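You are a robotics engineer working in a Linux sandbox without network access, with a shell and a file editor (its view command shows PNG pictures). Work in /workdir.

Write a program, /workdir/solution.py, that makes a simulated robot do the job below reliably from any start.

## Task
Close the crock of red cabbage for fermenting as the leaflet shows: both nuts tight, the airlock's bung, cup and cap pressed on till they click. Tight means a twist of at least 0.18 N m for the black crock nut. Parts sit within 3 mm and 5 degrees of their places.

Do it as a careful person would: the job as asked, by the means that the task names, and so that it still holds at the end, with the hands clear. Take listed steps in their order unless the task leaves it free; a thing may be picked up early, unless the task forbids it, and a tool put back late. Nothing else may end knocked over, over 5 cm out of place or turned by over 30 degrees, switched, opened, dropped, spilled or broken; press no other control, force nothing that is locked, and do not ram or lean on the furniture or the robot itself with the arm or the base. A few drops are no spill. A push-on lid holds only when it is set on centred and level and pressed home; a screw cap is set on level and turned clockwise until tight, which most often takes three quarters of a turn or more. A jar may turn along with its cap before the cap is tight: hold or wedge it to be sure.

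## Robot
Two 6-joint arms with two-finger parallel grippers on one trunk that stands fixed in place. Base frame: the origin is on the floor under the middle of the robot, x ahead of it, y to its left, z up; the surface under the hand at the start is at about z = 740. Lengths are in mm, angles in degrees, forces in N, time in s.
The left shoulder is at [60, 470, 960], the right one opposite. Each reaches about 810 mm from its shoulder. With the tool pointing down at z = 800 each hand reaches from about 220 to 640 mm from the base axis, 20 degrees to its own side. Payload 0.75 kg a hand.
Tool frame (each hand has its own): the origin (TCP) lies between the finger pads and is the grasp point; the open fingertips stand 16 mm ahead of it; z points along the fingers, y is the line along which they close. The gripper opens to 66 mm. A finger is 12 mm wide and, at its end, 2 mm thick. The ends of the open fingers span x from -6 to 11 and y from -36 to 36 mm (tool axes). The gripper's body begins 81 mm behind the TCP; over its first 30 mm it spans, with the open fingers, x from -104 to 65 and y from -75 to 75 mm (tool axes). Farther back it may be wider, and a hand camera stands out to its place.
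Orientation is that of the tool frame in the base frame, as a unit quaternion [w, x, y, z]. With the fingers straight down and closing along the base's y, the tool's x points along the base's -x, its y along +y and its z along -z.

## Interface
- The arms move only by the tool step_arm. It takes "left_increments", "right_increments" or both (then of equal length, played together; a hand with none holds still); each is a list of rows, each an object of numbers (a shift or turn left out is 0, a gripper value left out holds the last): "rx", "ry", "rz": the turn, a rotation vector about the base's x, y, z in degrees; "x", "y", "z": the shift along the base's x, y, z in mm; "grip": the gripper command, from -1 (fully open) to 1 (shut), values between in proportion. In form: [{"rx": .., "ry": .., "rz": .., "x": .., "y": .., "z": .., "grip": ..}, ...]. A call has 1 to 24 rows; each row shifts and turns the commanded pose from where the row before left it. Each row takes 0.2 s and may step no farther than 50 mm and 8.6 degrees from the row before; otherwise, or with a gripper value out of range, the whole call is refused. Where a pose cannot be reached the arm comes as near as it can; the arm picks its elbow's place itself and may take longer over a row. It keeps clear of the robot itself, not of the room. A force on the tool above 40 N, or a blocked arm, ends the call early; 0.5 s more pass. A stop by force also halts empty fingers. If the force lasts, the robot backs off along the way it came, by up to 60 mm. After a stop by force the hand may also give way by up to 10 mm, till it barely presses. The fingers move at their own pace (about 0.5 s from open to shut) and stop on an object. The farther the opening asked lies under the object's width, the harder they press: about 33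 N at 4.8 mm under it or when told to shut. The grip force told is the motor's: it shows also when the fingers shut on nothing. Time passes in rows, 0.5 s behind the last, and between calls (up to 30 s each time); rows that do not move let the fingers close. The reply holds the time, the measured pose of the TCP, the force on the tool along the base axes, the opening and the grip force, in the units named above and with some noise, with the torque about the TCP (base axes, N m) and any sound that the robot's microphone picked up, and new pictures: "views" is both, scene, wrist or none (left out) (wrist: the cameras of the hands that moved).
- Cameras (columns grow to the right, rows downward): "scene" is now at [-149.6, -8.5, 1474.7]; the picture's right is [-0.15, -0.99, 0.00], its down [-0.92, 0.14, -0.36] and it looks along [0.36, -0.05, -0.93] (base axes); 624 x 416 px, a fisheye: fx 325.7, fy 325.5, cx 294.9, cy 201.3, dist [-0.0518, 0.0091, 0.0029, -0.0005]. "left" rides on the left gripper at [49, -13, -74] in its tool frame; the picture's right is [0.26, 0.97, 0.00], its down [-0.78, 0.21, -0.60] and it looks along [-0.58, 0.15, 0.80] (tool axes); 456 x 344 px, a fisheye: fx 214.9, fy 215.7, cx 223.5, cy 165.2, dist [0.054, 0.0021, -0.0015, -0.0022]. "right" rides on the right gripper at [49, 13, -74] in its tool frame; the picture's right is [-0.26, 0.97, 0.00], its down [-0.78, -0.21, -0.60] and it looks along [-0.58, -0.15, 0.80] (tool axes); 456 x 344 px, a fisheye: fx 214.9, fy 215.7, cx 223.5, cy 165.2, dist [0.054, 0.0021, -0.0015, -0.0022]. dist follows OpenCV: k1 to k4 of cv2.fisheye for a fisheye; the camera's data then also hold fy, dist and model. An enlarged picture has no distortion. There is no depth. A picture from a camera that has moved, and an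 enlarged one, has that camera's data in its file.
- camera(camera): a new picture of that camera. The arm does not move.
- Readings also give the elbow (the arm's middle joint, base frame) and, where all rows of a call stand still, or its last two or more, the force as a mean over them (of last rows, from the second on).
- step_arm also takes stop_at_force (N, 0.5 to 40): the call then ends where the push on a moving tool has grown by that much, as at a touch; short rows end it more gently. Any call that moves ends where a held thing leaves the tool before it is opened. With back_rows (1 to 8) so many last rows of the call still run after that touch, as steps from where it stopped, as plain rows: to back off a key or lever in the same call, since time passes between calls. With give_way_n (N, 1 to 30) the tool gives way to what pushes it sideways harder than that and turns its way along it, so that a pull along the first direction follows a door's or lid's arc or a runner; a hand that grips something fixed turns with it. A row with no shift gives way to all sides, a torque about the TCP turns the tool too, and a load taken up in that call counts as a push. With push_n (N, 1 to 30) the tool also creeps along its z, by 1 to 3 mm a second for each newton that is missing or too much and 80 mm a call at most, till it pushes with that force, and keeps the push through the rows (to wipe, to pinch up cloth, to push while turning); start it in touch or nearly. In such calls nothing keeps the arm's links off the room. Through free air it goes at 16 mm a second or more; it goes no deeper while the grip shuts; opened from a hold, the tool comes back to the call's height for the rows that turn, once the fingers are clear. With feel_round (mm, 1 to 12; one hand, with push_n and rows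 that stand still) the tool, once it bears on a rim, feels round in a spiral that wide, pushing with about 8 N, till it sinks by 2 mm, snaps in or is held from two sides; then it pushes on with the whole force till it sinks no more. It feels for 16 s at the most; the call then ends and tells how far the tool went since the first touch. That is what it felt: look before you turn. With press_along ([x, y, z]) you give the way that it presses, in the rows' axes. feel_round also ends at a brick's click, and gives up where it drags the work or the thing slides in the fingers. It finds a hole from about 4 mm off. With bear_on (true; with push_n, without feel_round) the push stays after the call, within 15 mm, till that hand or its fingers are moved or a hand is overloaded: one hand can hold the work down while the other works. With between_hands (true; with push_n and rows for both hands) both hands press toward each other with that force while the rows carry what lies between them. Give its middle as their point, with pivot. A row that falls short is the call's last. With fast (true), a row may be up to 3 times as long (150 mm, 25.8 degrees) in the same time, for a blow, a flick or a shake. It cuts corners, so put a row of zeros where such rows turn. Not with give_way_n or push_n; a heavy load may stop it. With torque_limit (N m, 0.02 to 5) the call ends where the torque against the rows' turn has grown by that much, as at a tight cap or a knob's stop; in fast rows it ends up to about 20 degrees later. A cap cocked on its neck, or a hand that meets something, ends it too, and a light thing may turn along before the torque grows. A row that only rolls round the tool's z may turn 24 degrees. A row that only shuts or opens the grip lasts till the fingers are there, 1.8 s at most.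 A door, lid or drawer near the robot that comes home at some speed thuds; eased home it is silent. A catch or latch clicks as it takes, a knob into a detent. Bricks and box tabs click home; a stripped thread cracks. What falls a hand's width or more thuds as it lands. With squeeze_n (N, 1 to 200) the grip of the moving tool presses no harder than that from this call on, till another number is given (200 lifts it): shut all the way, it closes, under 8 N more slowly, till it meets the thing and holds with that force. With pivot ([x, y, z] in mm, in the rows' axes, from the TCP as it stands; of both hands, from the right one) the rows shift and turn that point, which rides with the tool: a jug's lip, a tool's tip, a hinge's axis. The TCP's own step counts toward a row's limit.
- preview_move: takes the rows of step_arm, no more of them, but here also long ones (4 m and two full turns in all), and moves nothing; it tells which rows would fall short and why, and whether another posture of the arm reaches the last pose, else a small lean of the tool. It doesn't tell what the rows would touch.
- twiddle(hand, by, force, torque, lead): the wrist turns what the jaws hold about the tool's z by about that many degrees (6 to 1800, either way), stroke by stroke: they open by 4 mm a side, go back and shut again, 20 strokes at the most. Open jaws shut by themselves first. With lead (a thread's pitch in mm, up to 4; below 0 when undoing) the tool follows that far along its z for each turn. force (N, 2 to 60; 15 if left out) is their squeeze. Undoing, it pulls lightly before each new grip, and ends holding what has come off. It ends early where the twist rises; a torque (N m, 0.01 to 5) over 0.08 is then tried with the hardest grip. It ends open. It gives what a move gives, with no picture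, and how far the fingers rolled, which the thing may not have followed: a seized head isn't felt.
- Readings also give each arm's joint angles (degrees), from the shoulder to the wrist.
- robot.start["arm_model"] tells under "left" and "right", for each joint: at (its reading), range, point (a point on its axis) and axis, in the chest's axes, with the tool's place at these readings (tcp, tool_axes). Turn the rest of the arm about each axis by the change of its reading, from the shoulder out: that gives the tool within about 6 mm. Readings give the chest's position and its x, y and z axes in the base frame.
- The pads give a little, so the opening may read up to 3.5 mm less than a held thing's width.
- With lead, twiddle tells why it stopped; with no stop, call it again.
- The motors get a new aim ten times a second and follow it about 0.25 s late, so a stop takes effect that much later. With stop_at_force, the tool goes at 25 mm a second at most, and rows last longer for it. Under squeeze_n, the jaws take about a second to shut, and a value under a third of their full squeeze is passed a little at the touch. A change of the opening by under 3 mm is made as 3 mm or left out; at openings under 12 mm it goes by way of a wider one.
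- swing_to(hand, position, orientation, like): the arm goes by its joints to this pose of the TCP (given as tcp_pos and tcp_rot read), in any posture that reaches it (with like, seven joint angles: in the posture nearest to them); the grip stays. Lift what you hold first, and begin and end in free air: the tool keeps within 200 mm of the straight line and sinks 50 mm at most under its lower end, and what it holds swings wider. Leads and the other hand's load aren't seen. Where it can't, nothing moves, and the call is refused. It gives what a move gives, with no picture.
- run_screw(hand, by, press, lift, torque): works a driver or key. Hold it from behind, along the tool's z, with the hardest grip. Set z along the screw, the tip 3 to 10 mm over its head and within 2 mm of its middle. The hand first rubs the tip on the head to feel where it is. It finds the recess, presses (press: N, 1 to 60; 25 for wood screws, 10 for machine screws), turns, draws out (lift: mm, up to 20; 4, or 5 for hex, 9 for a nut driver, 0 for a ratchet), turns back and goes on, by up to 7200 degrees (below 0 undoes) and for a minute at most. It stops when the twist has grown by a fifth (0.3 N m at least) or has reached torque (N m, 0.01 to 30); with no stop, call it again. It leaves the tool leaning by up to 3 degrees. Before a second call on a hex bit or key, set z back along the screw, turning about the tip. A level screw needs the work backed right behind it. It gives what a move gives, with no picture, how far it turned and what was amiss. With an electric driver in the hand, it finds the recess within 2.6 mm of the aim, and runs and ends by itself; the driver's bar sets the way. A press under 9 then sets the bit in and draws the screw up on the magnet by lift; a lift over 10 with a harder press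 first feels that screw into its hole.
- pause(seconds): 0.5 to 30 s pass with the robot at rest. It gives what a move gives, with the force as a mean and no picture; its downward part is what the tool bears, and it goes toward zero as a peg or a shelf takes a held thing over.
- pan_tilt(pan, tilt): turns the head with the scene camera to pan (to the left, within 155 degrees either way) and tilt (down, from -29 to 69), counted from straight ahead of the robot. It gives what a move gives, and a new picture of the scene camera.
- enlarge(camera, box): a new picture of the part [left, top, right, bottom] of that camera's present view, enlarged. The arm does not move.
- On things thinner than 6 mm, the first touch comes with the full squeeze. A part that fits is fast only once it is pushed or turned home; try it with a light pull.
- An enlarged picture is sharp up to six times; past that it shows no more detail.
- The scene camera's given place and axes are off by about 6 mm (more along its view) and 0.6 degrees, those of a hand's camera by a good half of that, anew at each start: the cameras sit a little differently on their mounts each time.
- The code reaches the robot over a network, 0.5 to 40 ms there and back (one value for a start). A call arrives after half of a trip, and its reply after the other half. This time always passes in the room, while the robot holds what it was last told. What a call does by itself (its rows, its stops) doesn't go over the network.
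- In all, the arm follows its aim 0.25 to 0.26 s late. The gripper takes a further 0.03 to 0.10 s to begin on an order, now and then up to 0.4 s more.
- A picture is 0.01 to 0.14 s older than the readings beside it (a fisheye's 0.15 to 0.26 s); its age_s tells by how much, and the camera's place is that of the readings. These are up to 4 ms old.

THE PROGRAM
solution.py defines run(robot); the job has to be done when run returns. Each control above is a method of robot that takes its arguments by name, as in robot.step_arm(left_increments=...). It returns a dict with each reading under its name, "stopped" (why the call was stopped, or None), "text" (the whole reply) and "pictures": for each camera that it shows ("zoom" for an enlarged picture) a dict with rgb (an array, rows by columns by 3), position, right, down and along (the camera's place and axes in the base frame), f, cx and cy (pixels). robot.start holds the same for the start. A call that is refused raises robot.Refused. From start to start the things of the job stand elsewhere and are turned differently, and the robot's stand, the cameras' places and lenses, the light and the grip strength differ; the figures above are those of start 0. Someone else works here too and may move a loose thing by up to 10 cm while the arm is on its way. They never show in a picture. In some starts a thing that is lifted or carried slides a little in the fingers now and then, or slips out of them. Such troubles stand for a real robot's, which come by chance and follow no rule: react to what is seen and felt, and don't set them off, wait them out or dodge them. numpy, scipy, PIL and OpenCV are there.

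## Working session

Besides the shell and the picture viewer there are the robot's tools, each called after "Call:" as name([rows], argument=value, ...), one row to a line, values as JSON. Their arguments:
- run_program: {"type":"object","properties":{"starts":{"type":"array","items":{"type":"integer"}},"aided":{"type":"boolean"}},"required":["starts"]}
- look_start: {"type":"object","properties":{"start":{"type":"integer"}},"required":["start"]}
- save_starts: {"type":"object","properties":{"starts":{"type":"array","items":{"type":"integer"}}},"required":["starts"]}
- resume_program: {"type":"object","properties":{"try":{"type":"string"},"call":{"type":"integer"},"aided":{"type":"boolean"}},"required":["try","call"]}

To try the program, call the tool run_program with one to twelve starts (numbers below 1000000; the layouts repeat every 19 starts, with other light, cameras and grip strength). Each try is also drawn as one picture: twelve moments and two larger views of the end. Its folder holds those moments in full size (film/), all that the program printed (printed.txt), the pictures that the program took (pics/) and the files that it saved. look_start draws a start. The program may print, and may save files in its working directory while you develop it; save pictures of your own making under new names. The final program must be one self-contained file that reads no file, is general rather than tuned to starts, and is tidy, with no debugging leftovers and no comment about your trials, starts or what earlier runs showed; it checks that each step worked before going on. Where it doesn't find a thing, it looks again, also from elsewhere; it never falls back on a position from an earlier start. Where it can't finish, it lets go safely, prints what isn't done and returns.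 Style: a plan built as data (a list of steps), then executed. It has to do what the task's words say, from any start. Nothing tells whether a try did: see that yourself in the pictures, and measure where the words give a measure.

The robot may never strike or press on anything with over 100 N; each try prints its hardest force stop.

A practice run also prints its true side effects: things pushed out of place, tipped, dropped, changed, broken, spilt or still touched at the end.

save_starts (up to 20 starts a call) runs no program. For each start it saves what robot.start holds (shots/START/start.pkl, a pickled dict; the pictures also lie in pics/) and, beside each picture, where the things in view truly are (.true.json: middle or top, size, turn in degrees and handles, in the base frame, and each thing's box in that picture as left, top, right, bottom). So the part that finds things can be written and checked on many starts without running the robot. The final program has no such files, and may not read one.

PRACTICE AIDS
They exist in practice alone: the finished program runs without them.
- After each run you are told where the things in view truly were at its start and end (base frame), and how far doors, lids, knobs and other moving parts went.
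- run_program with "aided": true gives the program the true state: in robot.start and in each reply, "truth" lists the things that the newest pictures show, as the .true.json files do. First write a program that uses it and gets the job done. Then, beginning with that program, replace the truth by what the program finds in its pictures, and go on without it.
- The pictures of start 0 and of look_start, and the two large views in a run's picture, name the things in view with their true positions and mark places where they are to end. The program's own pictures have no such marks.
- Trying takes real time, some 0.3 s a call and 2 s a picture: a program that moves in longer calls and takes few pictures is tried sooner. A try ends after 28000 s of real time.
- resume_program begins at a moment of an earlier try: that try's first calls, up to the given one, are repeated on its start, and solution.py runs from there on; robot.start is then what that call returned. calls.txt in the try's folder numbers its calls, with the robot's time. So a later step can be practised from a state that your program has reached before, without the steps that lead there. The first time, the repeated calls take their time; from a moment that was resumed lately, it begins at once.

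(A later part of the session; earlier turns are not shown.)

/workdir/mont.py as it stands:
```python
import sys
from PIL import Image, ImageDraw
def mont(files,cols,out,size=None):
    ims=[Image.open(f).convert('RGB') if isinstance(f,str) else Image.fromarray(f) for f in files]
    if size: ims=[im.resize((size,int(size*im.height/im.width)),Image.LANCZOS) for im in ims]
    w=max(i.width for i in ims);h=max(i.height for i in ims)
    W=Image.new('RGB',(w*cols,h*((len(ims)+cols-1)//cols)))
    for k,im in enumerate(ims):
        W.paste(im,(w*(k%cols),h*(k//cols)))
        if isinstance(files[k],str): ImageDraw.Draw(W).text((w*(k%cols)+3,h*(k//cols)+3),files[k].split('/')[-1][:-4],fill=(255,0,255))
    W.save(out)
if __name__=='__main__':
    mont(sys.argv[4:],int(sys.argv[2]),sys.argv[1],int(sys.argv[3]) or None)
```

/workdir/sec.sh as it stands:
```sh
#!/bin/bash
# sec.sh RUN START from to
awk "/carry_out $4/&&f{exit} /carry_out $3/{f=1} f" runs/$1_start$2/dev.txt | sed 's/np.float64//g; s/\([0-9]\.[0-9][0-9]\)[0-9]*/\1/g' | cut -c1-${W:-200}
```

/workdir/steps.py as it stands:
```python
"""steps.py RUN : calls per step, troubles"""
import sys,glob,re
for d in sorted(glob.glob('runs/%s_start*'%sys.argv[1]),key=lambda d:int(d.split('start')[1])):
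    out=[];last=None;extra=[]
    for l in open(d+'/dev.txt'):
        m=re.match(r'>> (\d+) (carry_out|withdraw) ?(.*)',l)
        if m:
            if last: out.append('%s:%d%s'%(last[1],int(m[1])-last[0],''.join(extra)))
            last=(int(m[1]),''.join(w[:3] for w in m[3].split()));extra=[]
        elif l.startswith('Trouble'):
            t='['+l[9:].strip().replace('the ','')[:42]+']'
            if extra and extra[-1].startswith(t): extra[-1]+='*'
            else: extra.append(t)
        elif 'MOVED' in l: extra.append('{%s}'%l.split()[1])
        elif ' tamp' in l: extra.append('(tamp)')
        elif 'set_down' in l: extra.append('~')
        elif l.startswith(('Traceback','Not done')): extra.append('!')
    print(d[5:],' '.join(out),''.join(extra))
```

Call:
run_program(starts=[2,4,6,7,9,1,3,5], aided=true)

```text
start 2: the program ran to its end; ended at 1860 s after 1509 calls; force stops 0; side effects: none; picture: runs/038_start2/film.png
truly, at the start (base frame, mm): red cabbage crock middle [581.0, 195.0, 806.0], turned -94.0 degrees; cabbage press middle [419.0, 440.0, 761.0], turned -87.0 degrees; crock weight middle [396.0, 302.0, 752.0], turned 23.0 degrees; crock gasket middle [607.0, 418.0, 744.0], turned -95.0 degrees; crock lid middle [613.0, -81.0, 754.0], turned 2.0 degrees; airlock float middle [363.0, -59.0, 759.0], turned 89.0 degrees; black crock nut middle [434.0, 134.0, 749.0], turned 21.0 degrees; black crock nut middle [362.0, 173.0, 749.0], turned 169.0 degrees; airlock bung middle [565.0, 43.0, 752.0], turned 179.0 degrees; airlock cup middle [431.0, -35.0, 760.0], turned 4.0 degrees; airlock cap middle [384.0, -130.0, 750.0], turned -118.0 degrees; airlock holder middle [410.0, 25.0, 750.0], turned -90.0 degrees
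truly, at the end (base frame, mm): red cabbage crock middle [576.0, 196.0, 806.0], turned -97.0 degrees; cabbage press middle [578.0, 194.0, 816.0], turned -58.0 degrees; crock weight middle [579.0, 194.0, 812.0], turned -43.0 degrees; crock gasket middle [576.0, 196.0, 844.0], turned -75.0 degrees; crock lid middle [575.0, 195.0, 863.0], turned 83.0 degrees; airlock float middle [574.0, 196.0, 920.0], turned 132.0 degrees; black crock nut middle [587.0, 290.0, 868.0], turned -79.0 degrees; black crock nut middle [565.0, 101.0, 868.0], turned 102.0 degrees; airlock bung middle [575.0, 195.0, 877.0], turned 134.0 degrees; airlock cup middle [575.0, 195.0, 904.0], turned 110.0 degrees; airlock cap middle [574.0, 196.0, 936.0], turned -86.0 degrees
truly, parts that move: light switch rocker turns from -7 (shut) to 7 (open) degrees: 7 at the start, 7 to 7 on the way, 7 at the end
CPU 186 s

start 4: the program ran to its end; ended at 2399 s after 1880 calls; force stops 1, the hardest at 40 N; side effects: none; picture: runs/038_start4/film.png
truly, at the start (base frame, mm): red cabbage crock middle [564.0, 79.0, 806.0], turned -92.0 degrees; cabbage press middle [417.0, 330.0, 761.0], turned -94.0 degrees; crock weight middle [410.0, 223.0, 752.0], turned -84.0 degrees; crock gasket middle [573.0, 295.0, 744.0], turned -88.0 degrees; crock lid middle [593.0, -152.0, 754.0], turned -3.0 degrees; airlock float middle [357.0, -134.0, 759.0], turned 122.0 degrees; black crock nut middle [405.0, 4.0, 749.0], turned 174.0 degrees; black crock nut middle [431.0, 94.0, 749.0], turned -82.0 degrees; airlock bung middle [442.0, -217.0, 752.0], turned 79.0 degrees; airlock cup middle [415.0, -88.0, 776.0], turned -80.0 degrees; airlock cap middle [375.0, -214.0, 750.0], turned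 30.0 degrees; airlock holder middle [415.0, -88.0, 750.0], turned -80.0 degrees; fermenting crock leaflet middle [779.0, 70.0, 943.0], turned -90.0 degrees
truly, at the end (base frame, mm): red cabbage crock middle [560.0, 75.0, 806.0], turned -88.0 degrees; cabbage press middle [561.0, 73.0, 816.0], turned -162.0 degrees; crock weight middle [560.0, 74.0, 812.0], turned -28.0 degrees; crock gasket middle [559.0, 76.0, 844.0], turned -53.0 degrees; crock lid middle [560.0, 76.0, 863.0], turned 92.0 degrees; airlock float middle [561.0, 76.0, 920.0], turned 164.0 degrees; black crock nut middle [563.0, -20.0, 868.0], turned -140.0 degrees; black crock nut middle [556.0, 170.0, 868.0], turned 122.0 degrees; airlock bung middle [560.0, 76.0, 877.0], turned 57.0 degrees; airlock cup middle [560.0, 76.0, 904.0], turned -57.0 degrees; airlock cap middle [560.0, 76.0, 936.0], turned 13.0 degrees
truly, parts that move: light switch rocker turns from -7 (shut) to 7 (open) degrees: 7 at the start, 7 to 7 on the way, 7 at the end
CPU 259 s

start 6: the program ran to its end; ended at 1791 s after 1550 calls; force stops 0; side effects: none; picture: runs/038_start6/film.png
truly, at the start (base frame, mm): red cabbage crock middle [473.0, 79.0, 806.0], turned -92.0 degrees; cabbage press middle [342.0, 331.0, 761.0], turned -88.0 degrees; crock weight middle [329.0, 195.0, 752.0], turned -45.0 degrees; crock gasket middle [519.0, 290.0, 744.0], turned -95.0 degrees; crock lid middle [497.0, -151.0, 754.0], turned -7.0 degrees; airlock float middle [349.0, -213.0, 759.0], turned -175.0 degrees; black crock nut middle [340.0, 115.0, 749.0], turned -4.0 degrees; black crock nut middle [265.0, -9.0, 749.0], turned 102.0 degrees; airlock bung middle [330.0, 30.0, 752.0], turned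 -169.0 degrees; airlock cup middle [315.0, -145.0, 776.0], turned -67.0 degrees; airlock cap middle [282.0, -221.0, 750.0], turned 83.0 degrees; airlock holder middle [315.0, -145.0, 750.0], turned -67.0 degrees; fermenting crock leaflet middle [678.0, 77.0, 943.0], turned -89.0 degrees
truly, at the end (base frame, mm): red cabbage crock middle [475.0, 78.0, 806.0], turned -94.0 degrees; cabbage press middle [476.0, 78.0, 816.0], turned -61.0 degrees; crock weight middle [477.0, 78.0, 812.0], turned -103.0 degrees; crock gasket middle [475.0, 78.0, 844.0], turned -76.0 degrees; crock lid middle [476.0, 78.0, 863.0], turned -94.0 degrees; airlock float middle [474.0, 74.0, 921.0], turned 111.0 degrees; black crock nut middle [482.0, 172.0, 868.0], turned -173.0 degrees; black crock nut middle [468.0, -17.0, 868.0], turned 49.0 degrees; airlock bung middle [476.0, 77.0, 878.0], turned 139.0 degrees; airlock cup middle [475.0, 77.0, 905.0], turned -41.0 degrees; airlock cap middle [474.0, 76.0, 936.0], turned -10.0 degrees
truly, parts that move: light switch rocker turns from -7 (shut) to 7 (open) degrees: 7 at the start, 7 to 7 on the way, 7 at the end
CPU 154 s

start 7: the program ran to its end; ended at 1823 s after 1534 calls; force stops 0; side effects: none; picture: runs/038_start7/film.png
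truly, at the start (base frame, mm): red cabbage crock middle [525.0, 20.0, 806.0], turned -90.0 degrees; cabbage press middle [376.0, 275.0, 761.0], turned -85.0 degrees; crock weight middle [380.0, 93.0, 752.0], turned -82.0 degrees; crock gasket middle [547.0, 261.0, 744.0], turned 90.0 degrees; crock lid middle [542.0, -216.0, 754.0], turned 1.0 degrees; airlock float middle [408.0, -61.0, 759.0], turned 178.0 degrees; black crock nut middle [293.0, 174.0, 749.0], turned -82.0 degrees; black crock nut middle [403.0, 159.0, 749.0], turned 155.0 degrees; airlock bung middle [374.0, 12.0, 752.0], turned 138.0 degrees; airlock cup middle [383.0, -134.0, 776.0], turned -90.0 degrees; airlock cap middle [342.0, -241.0, 750.0], turned -128.0 degrees; airlock holder middle [383.0, -134.0, 750.0], turned -90.0 degrees; fermenting crock leaflet middle [746.0, 16.0, 943.0], turned -92.0 degrees
truly, at the end (base frame, mm): red cabbage crock middle [525.0, 19.0, 806.0], turned -87.0 degrees; cabbage press middle [526.0, 19.0, 816.0], turned -139.0 degrees; crock weight middle [525.0, 21.0, 812.0], turned -44.0 degrees; crock gasket middle [523.0, 19.0, 844.0], turned 145.0 degrees; crock lid middle [524.0, 19.0, 863.0], turned 94.0 degrees; airlock float middle [523.0, 19.0, 920.0], turned 171.0 degrees; black crock nut middle [519.0, 114.0, 868.0], turned -83.0 degrees; black crock nut middle [530.0, -76.0, 868.0], turned -12.0 degrees; airlock bung middle [524.0, 19.0, 877.0], turned 114.0 degrees; airlock cup middle [524.0, 19.0, 904.0], turned -87.0 degrees; airlock cap middle [523.0, 19.0, 936.0], turned 149.0 degrees
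truly, parts that move: light switch rocker turns from -7 (shut) to 7 (open) degrees: 7 at the start, 7 to 7 on the way, 7 at the end
CPU 153 s

start 9: the program ran to its end; ended at 1491 s after 1230 calls; force stops 0; side effects: none; picture: runs/038_start9/film.png
truly, at the start (base frame, mm): red cabbage crock middle [469.0, 182.0, 806.0], turned 82.0 degrees; cabbage press middle [326.0, 436.0, 761.0], turned 176.0 degrees; crock weight middle [301.0, 319.0, 752.0], turned 2.0 degrees; crock gasket middle [495.0, 413.0, 744.0], turned -93.0 degrees; crock lid middle [490.0, -68.0, 754.0], turned -5.0 degrees; airlock float middle [280.0, -91.0, 759.0], turned -55.0 degrees; black crock nut middle [276.0, 117.0, 749.0], turned -105.0 degrees; black crock nut middle [303.0, -38.0, 749.0], turned -93.0 degrees; airlock bung middle [337.0, 128.0, 752.0], turned -60.0 degrees; airlock cup middle [298.0, 217.0, 760.0], turned 120.0 degrees; airlock cap middle [318.0, -148.0, 750.0], turned 97.0 degrees; airlock holder middle [310.0, 25.0, 750.0], turned -90.0 degrees; fermenting crock leaflet middle [687.0, 177.0, 943.0], turned -92.0 degrees
truly, at the end (base frame, mm): red cabbage crock middle [469.0, 182.0, 806.0], turned 82.0 degrees; cabbage press middle [469.0, 181.0, 816.0], turned 149.0 degrees; crock weight middle [468.0, 182.0, 812.0], turned 46.0 degrees; crock gasket middle [469.0, 182.0, 844.0], turned -121.0 degrees; crock lid middle [469.0, 181.0, 863.0], turned 82.0 degrees; airlock float middle [470.0, 181.0, 920.0], turned 21.0 degrees; black crock nut middle [456.0, 88.0, 868.0], turned 151.0 degrees; black crock nut middle [483.0, 276.0, 868.0], turned -171.0 degrees; airlock bung middle [469.0, 181.0, 877.0], turned -100.0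 degrees; airlock cup middle [469.0, 181.0, 904.0], turned -146.0 degrees; airlock cap middle [468.0, 182.0, 936.0], turned 136.0 degrees
truly, parts that move: light switch rocker turns from -7 (shut) to 7 (open) degrees: 7 at the start, 7 to 7 on the way, 7 at the end
CPU 127 s

start 1: the program ran to its end; ended at 1906 s after 1535 calls; force stops 0; side effects: none; picture: runs/038_start1/film.png
truly, at the start (base frame, mm): red cabbage crock middle [528.0, 43.0, 806.0], turned -96.0 degrees; cabbage press middle [394.0, 275.0, 761.0], turned -85.0 degrees; crock weight middle [377.0, 145.0, 752.0], turned -22.0 degrees; crock gasket middle [558.0, 252.0, 744.0], turned -90.0 degrees; crock lid middle [543.0, -192.0, 754.0], turned -5.0 degrees; airlock float middle [335.0, -1.0, 759.0], turned 63.0 degrees; black crock nut middle [362.0, 71.0, 749.0], turned -161.0 degrees; black crock nut middle [308.0, 103.0, 749.0], turned -103.0 degrees; airlock bung middle [372.0, -65.0, 752.0], turned 36.0 degrees; airlock cup middle [336.0, -210.0, 760.0], turned -102.0 degrees; airlock cap middle [345.0, -258.0, 750.0], turned 72.0 degrees; airlock holder middle [331.0, -133.0, 750.0], turned -93.0 degrees
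truly, at the end (base frame, mm): red cabbage crock middle [526.0, 40.0, 806.0], turned -98.0 degrees; cabbage press middle [528.0, 39.0, 816.0], turned -154.0 degrees; crock weight middle [528.0, 39.0, 812.0], turned 30.0 degrees; crock gasket middle [527.0, 41.0, 844.0], turned -65.0 degrees; crock lid middle [526.0, 41.0, 863.0], turned 82.0 degrees; airlock float middle [525.0, 39.0, 920.0], turned 25.0 degrees; black crock nut middle [513.0, -54.0, 868.0], turned 175.0 degrees; black crock nut middle [540.0, 134.0, 868.0], turned 128.0 degrees; airlock bung middle [526.0, 41.0, 877.0], turned 36.0 degrees; airlock cup middle [526.0, 41.0, 904.0], turned -13.0 degrees; airlock cap middle [525.0, 40.0, 936.0], turned -15.0 degrees
truly, parts that move: light switch rocker turns from -7 (shut) to 7 (open) degrees: 7 at the start, 7 to 7 on the way, 7 at the end
CPU 151 s

start 3: the program ran to its end; ended at 1690 s after 1414 calls; force stops 0; side effects: none; picture: runs/038_start3/film.png
truly, at the start (base frame, mm): red cabbage crock middle [475.0, 70.0, 806.0], turned -90.0 degrees; cabbage press middle [298.0, 314.0, 761.0], turned -91.0 degrees; crock weight middle [321.0, 197.0, 752.0], turned -70.0 degrees; crock gasket middle [502.0, 302.0, 744.0], turned 51.0 degrees; crock lid middle [513.0, -156.0, 754.0], turned 2.0 degrees; airlock float middle [362.0, -68.0, 759.0], turned 119.0 degrees; black crock nut middle [286.0, 86.0, 749.0], turned -68.0 degrees; black crock nut middle [357.0, 27.0, 749.0], turned -15.0 degrees; airlock bung middle [345.0, 99.0, 752.0], turned -121.0 degrees; airlock cup middle [282.0, -151.0, 760.0], turned 141.0 degrees; airlock cap middle [316.0, -211.0, 750.0], turned -20.0 degrees; airlock holder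 middle [297.0, -58.0, 750.0], turned -82.0 degrees; fermenting crock leaflet middle [677.0, 80.0, 943.0], turned -90.0 degrees
truly, at the end (base frame, mm): red cabbage crock middle [476.0, 69.0, 806.0], turned -88.0 degrees; cabbage press middle [477.0, 70.0, 816.0], turned -163.0 degrees; crock weight middle [477.0, 71.0, 812.0], turned -8.0 degrees; crock gasket middle [476.0, 69.0, 844.0], turned 86.0 degrees; crock lid middle [476.0, 69.0, 863.0], turned 93.0 degrees; airlock float middle [477.0, 70.0, 920.0], turned 141.0 degrees; black crock nut middle [480.0, -26.0, 868.0], turned -104.0 degrees; black crock nut middle [473.0, 164.0, 868.0], turned -158.0 degrees; airlock bung middle [476.0, 69.0, 877.0], turned -126.0 degrees; airlock cup middle [476.0, 69.0, 904.0], turned 11.0 degrees; airlock cap middle [476.0, 69.0, 936.0], turned -97.0 degrees
truly, parts that move: light switch rocker turns from -7 (shut) to 7 (open) degrees: 7 at the start, 7 to 7 on the way, 7 at the end
CPU 147 s

start 5: the program ran to its end; ended at 489 s after 247 calls; force stops 0; side effects: none; picture: runs/038_start5/film.png
truly, at the start (base frame, mm): red cabbage crock middle [532.0, -47.0, 806.0], turned -88.0 degrees; cabbage press middle [392.0, 229.0, 761.0], turned 176.0 degrees; crock weight middle [369.0, 104.0, 752.0], turned -6.0 degrees; crock gasket middle [558.0, 202.0, 744.0], turned -90.0 degrees; crock lid middle [555.0, -276.0, 754.0], turned -3.0 degrees; airlock float middle [411.0, -259.0, 759.0], turned 10.0 degrees; black crock nut middle [383.0, -27.0, 749.0], turned -167.0 degrees; black crock nut middle [445.0, 127.0, 749.0], turned -118.0 degrees; airlock bung middle [322.0, 0.0, 752.0], turned 175.0 degrees; airlock cup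 middle [329.0, -192.0, 764.0], turned -120.0 degrees; airlock cap middle [345.0, -329.0, 750.0], turned -44.0 degrees; airlock holder middle [371.0, -180.0, 750.0], turned -74.0 degrees; fermenting crock leaflet middle [729.0, -30.0, 943.0], turned -90.0 degrees; light switch rocker middle [834.0, -250.0, 1193.0], turned to 7.0 degrees (shut -7.0, open 7.0)
truly, at the end (base frame, mm): red cabbage crock middle [563.0, -95.0, 806.0], turned -78.0 degrees; cabbage press middle [474.0, 12.0, 761.0], turned -165.0 degrees; crock weight middle [369.0, 104.0, 752.0], turned -6.0 degrees; crock gasket middle [558.0, 202.0, 744.0], turned -90.0 degrees; crock lid middle [555.0, -276.0, 754.0], turned -3.0 degrees; airlock float middle [411.0, -259.0, 759.0], turned 10.0 degrees; black crock nut middle [383.0, -27.0, 749.0], turned -167.0 degrees; black crock nut middle [445.0, 127.0, 749.0], turned -118.0 degrees; airlock bung middle [322.0, 0.0, 752.0], turned 175.0 degrees; airlock cup middle [329.0, -192.0, 764.0], turned -120.0 degrees; airlock cap middle [345.0, -329.0, 750.0], turned -44.0 degrees
truly, parts that move: light switch rocker turns from -7 (shut) to 7 (open) degrees: 7 at the start, 7 to 7 on the way, 7 at the end
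Giving up: too many tries
Not done: lay the press
Not done: lay the weight
Not done: lay the gasket
Not done: lay the lid
Not done: screw on the left nut
Not done: screw on the right nut
Not done: tighten the left nut
Not done: tighten the right nut
Not done: tighten the left nut
Not done: press home the bung
Not done: press home the cup
Not done: lay the float
Not done: press home the cap
CPU 164 s
```

```bash
cd /workdir && cp -r parts old/parts_ctx9b && python3 steps.py 038; W=220 ./sec.sh 038 5 press weight | head -90
```

```text
038_start1 pre:75 wei:67 gas:61 lid:79 lefnut:195 rignut:308 lefnut:167 rignut:129 lefnut:25 bun:97 cup:85 flo:81 cap:90(tamp) 
038_start2 pre:106[left arm was stopped: stopped in row 8 (le] wei:66 gas:57 lid:114~ lefnut:160 rignut:269 lefnut:124 rignut:144 lefnut:22 bun:82 cup:124~ flo:81 cap:85 
038_start3 pre:77 wei:75 gas:57 lid:76{leaflet} lefnut:167 rignut:315 lefnut:104 rignut:74 lefnut:23 bun:123 cup:80 flo:86 cap:85 
038_start4 pre:79 wei:69 gas:54 lid:269~{bung}{bung}{crock}{press}{weight}{gasket}[right arm was stopped: stopped in row 6 (r] lefnut:182 rignut:334 lefnut:174 rignut:149 lefnut:22 bun:206[bung is not where it was]**~[bung is not between fingers](tamp) cup:81 flo:74 cap:110~ 
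038_start5 pre:110[press is not where it was]**{crock}{crock}[left arm was stopped: stopped in row 2 (le][left arm was stopped: stopped in row 5 (le][swing_to is refused: it found no way there]* :20[swing_to is refused: it found no way there] :16[swing_to is refused: it found no way there] !!!!!!!!!!!!!
038_start6 pre:84 wei:91[weight is not where it was] gas:64 lid:118 lefnut:218 rignut:279 lefnut:130 rignut:125 lefnut:27 bun:88 cup:86 flo:85 cap:80 
038_start7 pre:78 wei:79 gas:60 lid:75 lefnut:185 rignut:347 lefnut:194 rignut:87 lefnut:24 bun:84 cup:87 flo:83 cap:75 
038_start9 pre:70 wei:78[weight is not where it was] gas:57 lid:67 lefnut:153 rignut:230 lefnut:122 rignut:61 lefnut:25 bun:75 cup:76 flo:72 cap:70 
>> 69 carry_out press
>> 69 survey 
   v0070 scene lea:0.77(6.5,0.0) cro:0.74(2.6,0.1) lid:0.72(2.6,0.0) pre:0.88(0.4,0.0) gas:0.83(2.3,0.0) wei:0.83(0.9,0.0) cap:0.82(2.3,0.0) bun:0.51(2.8,0.1) lef:0.86(1.2,0.0) rig:0.87(1.3,0.1) flo:0.76(1.7,0.1) cup:0.6
   v0071 scene cro:0.71(1.5,0.0) cro:0.71(1.4,0.0)
   vs truth: crock [-4, 0, 0] t0/0; press [-6, 1, 0] t0/0; weight [-6, -1, 0] t0/0; gasket [-6, 1, 0] t0/0; lid [-4, 0, 0] t0/0; float [-4, -2, 0] t0/0; nut [-5, -1, 0] t0/0; nut [-7, -1, 0] t0/0; bung [-6, -2, 0] t0/0; 
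>> 71 pick left press
   v0076 left pre:0.04
   vs truth: press [-6, 1, 0] t0/0 @[392.0, 229.0, 761.0] [740.0, 782.0]
Trouble: the press is not where it was
>> 76 recover 
>> 79 survey 
   v0083 scene lea:0.77(6.1,0.0) cro:0.74(2.2,0.1) lid:0.73(2.5,0.0) pre:0.88(0.4,0.0) gas:0.83(2.1,0.0) wei:0.82(1.1,0.0) cap:0.82(2.3,0.0) bun:0.51(2.7,0.1) lef:0.84(1.3,0.0) rig:0.87(1.3,0.0) flo:0.76(1.6,0.1) cup:0.7
   v0084 scene cro:0.71(1.2,0.0) cro:0.71(1.1,0.0)
   vs truth: crock [-4, 0, 0] t0/0; press [-6, 1, 0] t1/0; weight [-6, -1, 0] t0/0; gasket [-6, 1, 0] t0/0; lid [-4, -1, 0] t0/0; float [-4, -2, 0] t0/0; nut [-5, -2, 0] t0/0; nut [-7, -1, 0] t0/0; bung [-6, -2, 0] t0/0;
>> 84 pick left press
   v0089 left pre:0.53(39.6,1.3)
   v0092 left pre:0.08
   vs truth: press [-10, -36, 0] t1/0 @[392.0, 229.0, 761.0] [740.0, 782.0]
Trouble: the press is not where it was
>> 92 recover 
>> 95 survey 
   v0099 scene lea:0.76(5.9,0.1) cro:0.74(2.1,0.1) lid:0.72(2.3,0.0) pre:0.87(36.9,0.5) gas:0.84(2.0,0.0) wei:0.82(1.1,0.0) cap:0.83(2.2,0.0) bun:0.51(2.7,0.0) lef:0.85(1.4,0.0) rig:0.87(1.3,0.0) flo:0.76(1.6,0.1) cup:0.
   v0100 scene cro:0.71(1.0,0.0) cro:0.71(1.0,0.0)
   vs truth: crock [-5, 0, 0] t0/0; press [-7, 0, 0] t1/0; weight [-6, -1, 0] t0/0; gasket [-7, 1, 0] t0/0; lid [-4, 0, 0] t0/0; float [-4, -2, 0] t0/0; nut [-6, -2, 0] t0/0; nut [-8, 0, 0] t0/0; bung [-7, -2, 0] t0/0; c
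>> 100 pick left press
   v0105 left pre:0.70(29.8,1.8)
   v0108 left pre:0.05
   vs truth: press [-6, -25, -1] t1/0 @[392.0, 229.0, 761.0] [740.0, 782.0]
Trouble: the press is not where it was
>> 108 recover 
>> 111 survey 
   v0115 scene lea:0.76(5.8,0.1) cro:0.75(2.0,0.1) lid:0.73(2.3,0.0) pre:0.85(25.5,3.3) gas:0.83(2.0,0.0) wei:0.81(1.4,0.0) cap:0.83(2.2,0.0) bun:0.51(2.7,0.0) lef:0.86(1.2,0.0) rig:0.88(1.3,0.0) flo:0.76(1.6,0.1) cup:0.
   v0116 scene cro:0.71(1.0,0.0) cro:0.71(1.0,0.0)
   vs truth: crock [-5, 0, 0] t0/0; press [-7, 0, -1] t1/0; weight [-7, -1, 0] t0/0; gasket [-7, 1, 0] t0/0; lid [-4, 0, 0] t0/0; float [-4, -3, 0] t0/0; nut [-6, -2, 0] t0/0; nut [-8, 0, 0] t0/0; bung [-7, -2, 0] t0/0; 
>> 116 pick left press
   v0121 left pre:0.65(16.4,1.2)
   v0124 left pre:0.63(12.7,40.5)
   v0136 left pre:0.81(3.4,7.3)
gripped press 21.0 33.1
   v0146 left pre:0.62(8.5,16.6)
   vs truth: press [-9, 2, -7] t18/16 @[396.0, 229.0, 807.0] [767.0, 846.0]
>> 149 check left press
offset [-135.6   164.51   89.95   -0.89    0.93   -3.93]
   v0150 scene pre:0.93(3.7,3.9) cro:0.74(1.3,0.1)
   v0151 left pre:0.77(1.1,1.1)
   vs truth: crock [-6, -1, 0] t0/0 @[532.0, -47.0, 806.0] [740.0, 873.0]; press [-9, -2, 4] t1/1 @[400.0, 119.0, 902.0] [880.0, 925.0]
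>> 154 check left press
offset [-134.18  130.41   26.22    0.73    0.96   -2.22]
   v0155 scene pre:0.90(6.3,1.8) cro:0.72(0.4,0.1)
   v0156 left pre:0.75(0.7,0.9)
   vs truth: crock [-6, -1, 0] t0/0 @[532.0, -47.0, 806.0] [740.0, 873.0]; press [-8, -3, 3] t1/1 @[401.0, 85.0, 839.0] [816.0, 861.0]
   MOVED crock [532.0, -47.0, 806.0] -> [563.0, -78.0, 806.0] between 156 and 157
   MOVED crock [563.0, -78.0, 806.0] -> [563.0, -95.0, 806.0] between 157 and 158
   [158 step_arm] stopped in row 2 (left hand): the held thing left the tool; the commanded pose is now the measured one
Trouble: the left arm was stopped: stopped in row 2 (left hand): the held thing left the tool; the commanded pose is now the measured one
>> 158 recover 
   [163 step_arm] stopped in row 5 (left hand): the arm was blocked; the commanded pose is now the measured one
Trouble: the left arm was stopped: stopped in row 5 (left hand): the arm was blocked; the commanded pose is now the measured one
>> 163 recover 
   [165 step_arm] left hand out of reach, approached as far as the arm can: row 1 (row 1: joint 2, 3 at its end (1 is at the shoulder); short by 35.0 mm and 3.0 degrees)
   [166 step_arm] left hand out of reach, approached as far as the arm can: row 2 (row 2: joint 3 at its end (1 is at the shoulder); short by 17.0 mm and 0.0 degrees)
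   [167 step_arm] left hand out of reach, approached as far as the arm can: row 2 (row 2: joint 3 at its end (1 is at the shoulder); short by 20.0 mm and 0.0 degrees)
   [168 step_arm] left hand out of reach, approached as far as the arm can: row 2 (row 2: joint 3 at its end (1 is at the shoulder); short by 23.0 mm and 0.0 degrees)
   [169 step_arm] left hand out of reach, approached as far as the arm can: row 2 (row 2: joint 3 at its end (1 is at the shoulder); short by 25.0 mm and 0.0 degrees)
   [170 step_arm] left hand out of reach, approached as far as the arm can: row 2 (row 2: joint 3 at its end (1 is at the shoulder); short by 25.0 mm and 0.0 degrees)
>> 171 survey 
   vs truth: crock [-37, 47, 0] t0/0; press UNKNOWN; weight [-7, -3, 0] t0/0; gasket [-8, 0, 0] t0/0; lid [-4, -2, 0] t0/0; float [-4, -4, 0] t0/0; nut [-7, -3, 0] t0/0; nut [-9, -2, 0] t0/0; bung [-8, -4, 0] t0/0; cup [
Trouble: swing_to is refused: it found no way there; nothing moved
>> 171 recover 
   [173 step_arm] left hand out of reach, approached as far as the arm can: row 2 (row 2: joint 2, 3 at its end (1 is at the shoulder); short by 23.0 mm and 0.0 degrees)
   [174 step_arm] left hand out of reach, approached as far as the arm can: row 2 (row 2: joint 2, 3 at its end (1 is at the shoulder); short by 24.0 mm and 0.0 degrees)
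   [175 step_arm] left hand out of reach, approached as far as the arm can: row 2 (row 2: joint 2, 3 at its end (1 is at the shoulder); short by 23.0 mm and 0.0 degrees)
   [176 step_arm] left hand out of reach, approached as far as the arm can: row 2 (row 2: joint 2, 3 at its end (1 is at the shoulder); short by 16.0 mm and 0.0 degrees)
   [177 step_arm] left hand out of reach, approached as far as the arm can: row 2 (row 2: joint 2, 3 at its end (1 is at the shoulder); short by 11.0 mm and 0.0 degrees)
   [178 step_arm] left hand out of reach, approached as far as the arm can: row 3 (row 3: the arm is stretched; short by 7.0 mm and 0.0 degrees)
>> 179 survey 
   vs truth: crock [-37, 47, 0] t0/0; press UNKNOWN; weight [-7, -3, 0] t0/0; gasket [-8, 0, 0] t0/0; lid [-4, -2, 0] t0/0; float [-4, -4, 0] t0/0; nut [-7, -3, 0] t0/0; nut [-9, -2, 0] t0/0; bung [-8, -4, 0] t0/0; cup [
Trouble: swing_to is refused: it found no way there; nothing moved
Giving up: too many tries
>> 179 withdraw 
>> 179 recover 
   [181 step_arm] left hand out of reach, approached as far as the arm can: row 2 (row 2: the arm is stretched; short by 7.0 mm and 0.0 degrees)
   [182 step_arm] left hand out of reach, approached as far as the arm can: row 2 (row 2: the arm is stretched; short by 9.0 mm and 0.0 degrees)
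   [183 step_arm] left hand out of reach, approached as far as the arm can: row 2 (row 2: the arm is stretched; short by 9.0 mm and 0.0 degrees)
   [184 step_arm] left hand out of reach, approached as far as the arm can: row 2 (row 2: the arm is stretched; short by 13.0 mm and 0.0 degrees)
   [185 step_arm] left hand out of reach, approached as far as the arm can: row 2 (row 2: the arm is stretched; short by 11.0 mm and 0.0 degrees)
   [186 step_arm] left hand out of reach, approached as far as the arm can: row 6 (row 6: the arm is stretched; short by 11.0 mm and 0.0 degrees)
>> 187 survey 
   vs truth: crock [-37, 47, 0] t0/0; press UNKNOWN; weight [-7, -3, 0] t0/0; gasket [-8, 0, 0] t0/0; lid [-4, -2, 0] t0/0; float [-4, -4, 0] t0/0; nut [-7, -3, 0] t0/0; nut [-9, -2, 0] t0/0; bung [-8, -4, 0] t0/0; cup [
Trouble: swing_to is refused: it found no way there; nothing moved
```

View /workdir/runs/038_start5/film.png

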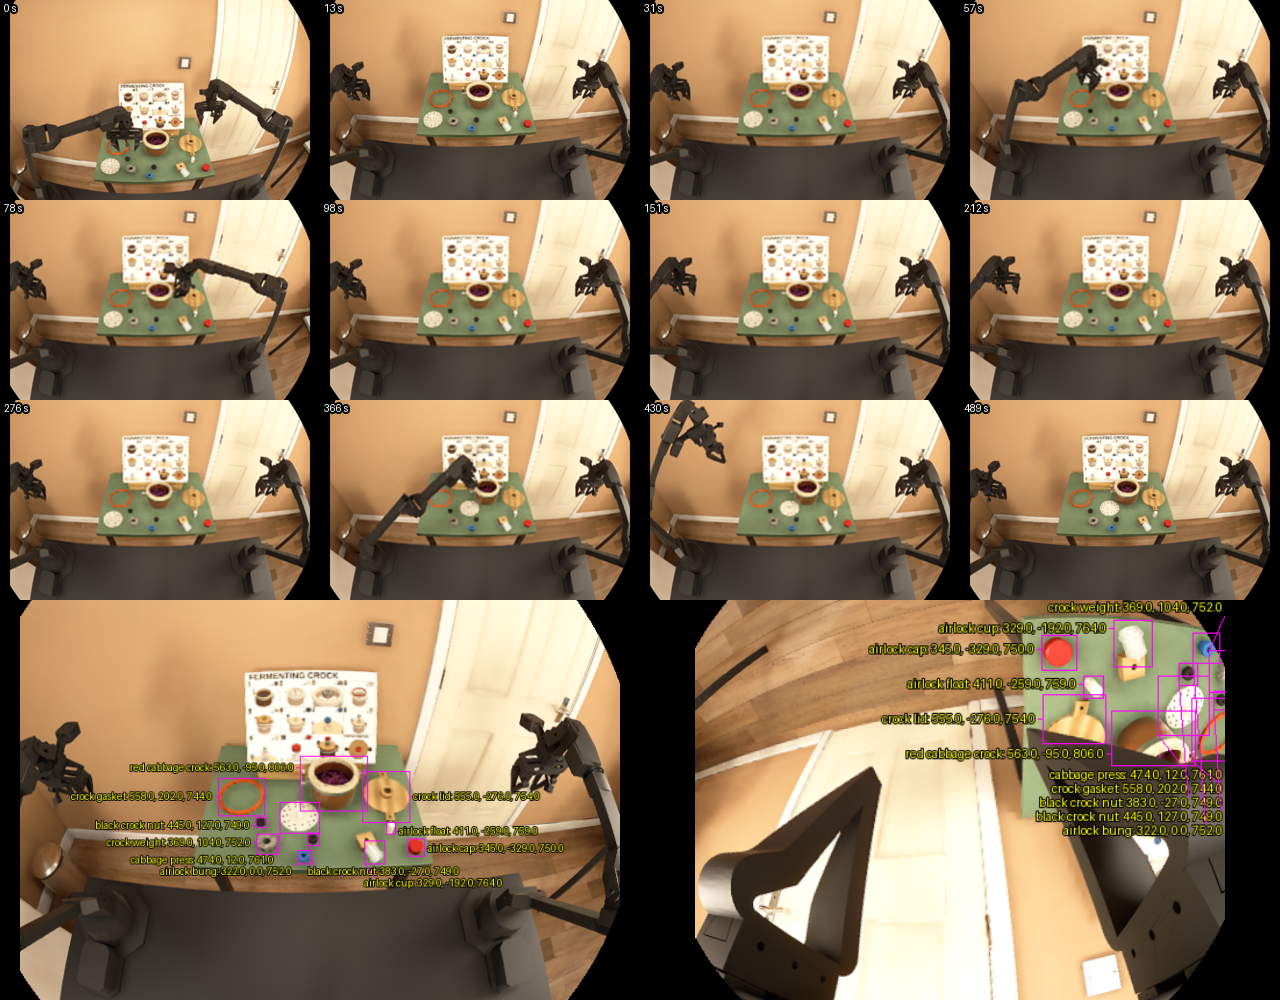

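```bash
cd /workdir && awk '/carry_out/{exit} 1' runs/038_start5/dev.txt | sed 's/np.float64//g' | cut -c1-260; cd runs/038_start5; ls v00[2-7]*left.jpg; python3 ../../mont.py /workdir/tmp/m.png 3 520 $(ls v00[2-9]*left.jpg | head -6)
```

```text
>> 6 survey 
   v0028 scene cro:0.70(0.8,0.0) cro:0.70(0.7,0.0)
   vs truth: crock [-4, -1, 0] t0/0; press [-4, 1, 0] t0/0; weight [-5, -2, 0] t0/0; gasket [-4, 0, 0] t0/0; lid [-4, -2, 0] t0/0; float [-5, -2, 0] t0/0; nut [-5, -2, 0] t0/0; nut [-5, -1, 0] t0/0; bung [-6, -2, 0] t0/0; cup [-7, -2, 4] t96/96; cap [-5, -3, 1
>> 32 calibrate left
   v0036 left cro:0.44(23.8,12.2) lid:0.17 gas:0.03 pre:0.06 hol:0.07 cup:0.01 wei:0.08 cap:0.00 flo:0.25 bun:0.06 lef:0.07 rig:0.21
   v0039 left cro:0.33 lid:0.26 gas:0.02 pre:0.00 hol:0.20 cup:0.11 wei:0.15 cap:0.00 flo:0.37 bun:0.08 lef:0.07 rig:0.22
   v0043 left cro:0.20 lid:0.23 gas:0.13 pre:0.09 hol:0.40 cup:0.35 wei:0.13 cap:0.10 flo:0.15 bun:0.10 lef:0.04 rig:0.16
   v0046 left cro:0.35 lid:0.00 gas:0.83(33.5,5.1) pre:0.13 hol:0.00 cup:0.00 wei:0.10 cap:0.00 flo:0.00 bun:0.05 lef:0.09 rig:0.26
>> 53 calibrate right
   v0056 right cro:0.57(17.6,5.0) lid:0.07 gas:0.00 pre:0.24 hol:0.12 cup:0.09 wei:0.26 cap:0.00 flo:0.34 bun:0.13 lef:0.00 rig:0.14
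   v0059 right cro:0.49(14.9,1.9) lid:0.05 gas:0.21 pre:0.16 hol:0.03 cup:0.00 wei:0.17 cap:0.00 flo:0.00 bun:0.03 lef:0.14 rig:0.19
   v0063 right cro:0.43(7.4,1.3) lid:0.07 gas:0.00 pre:0.10 hol:0.08 cup:0.08 wei:0.11 cap:0.00 flo:0.09 bun:0.06 lef:0.21 rig:0.14
   v0066 right cro:0.24 lid:0.58(10.2,1.2) gas:0.00 pre:0.00 hol:0.10 cup:0.16 wei:0.00 cap:0.01 flo:0.07 bun:0.03 lef:0.00 rig:0.08
v0036_left.jpg
v0039_left.jpg
v0043_left.jpg
v0046_left.jpg
v0076_left.jpg
```

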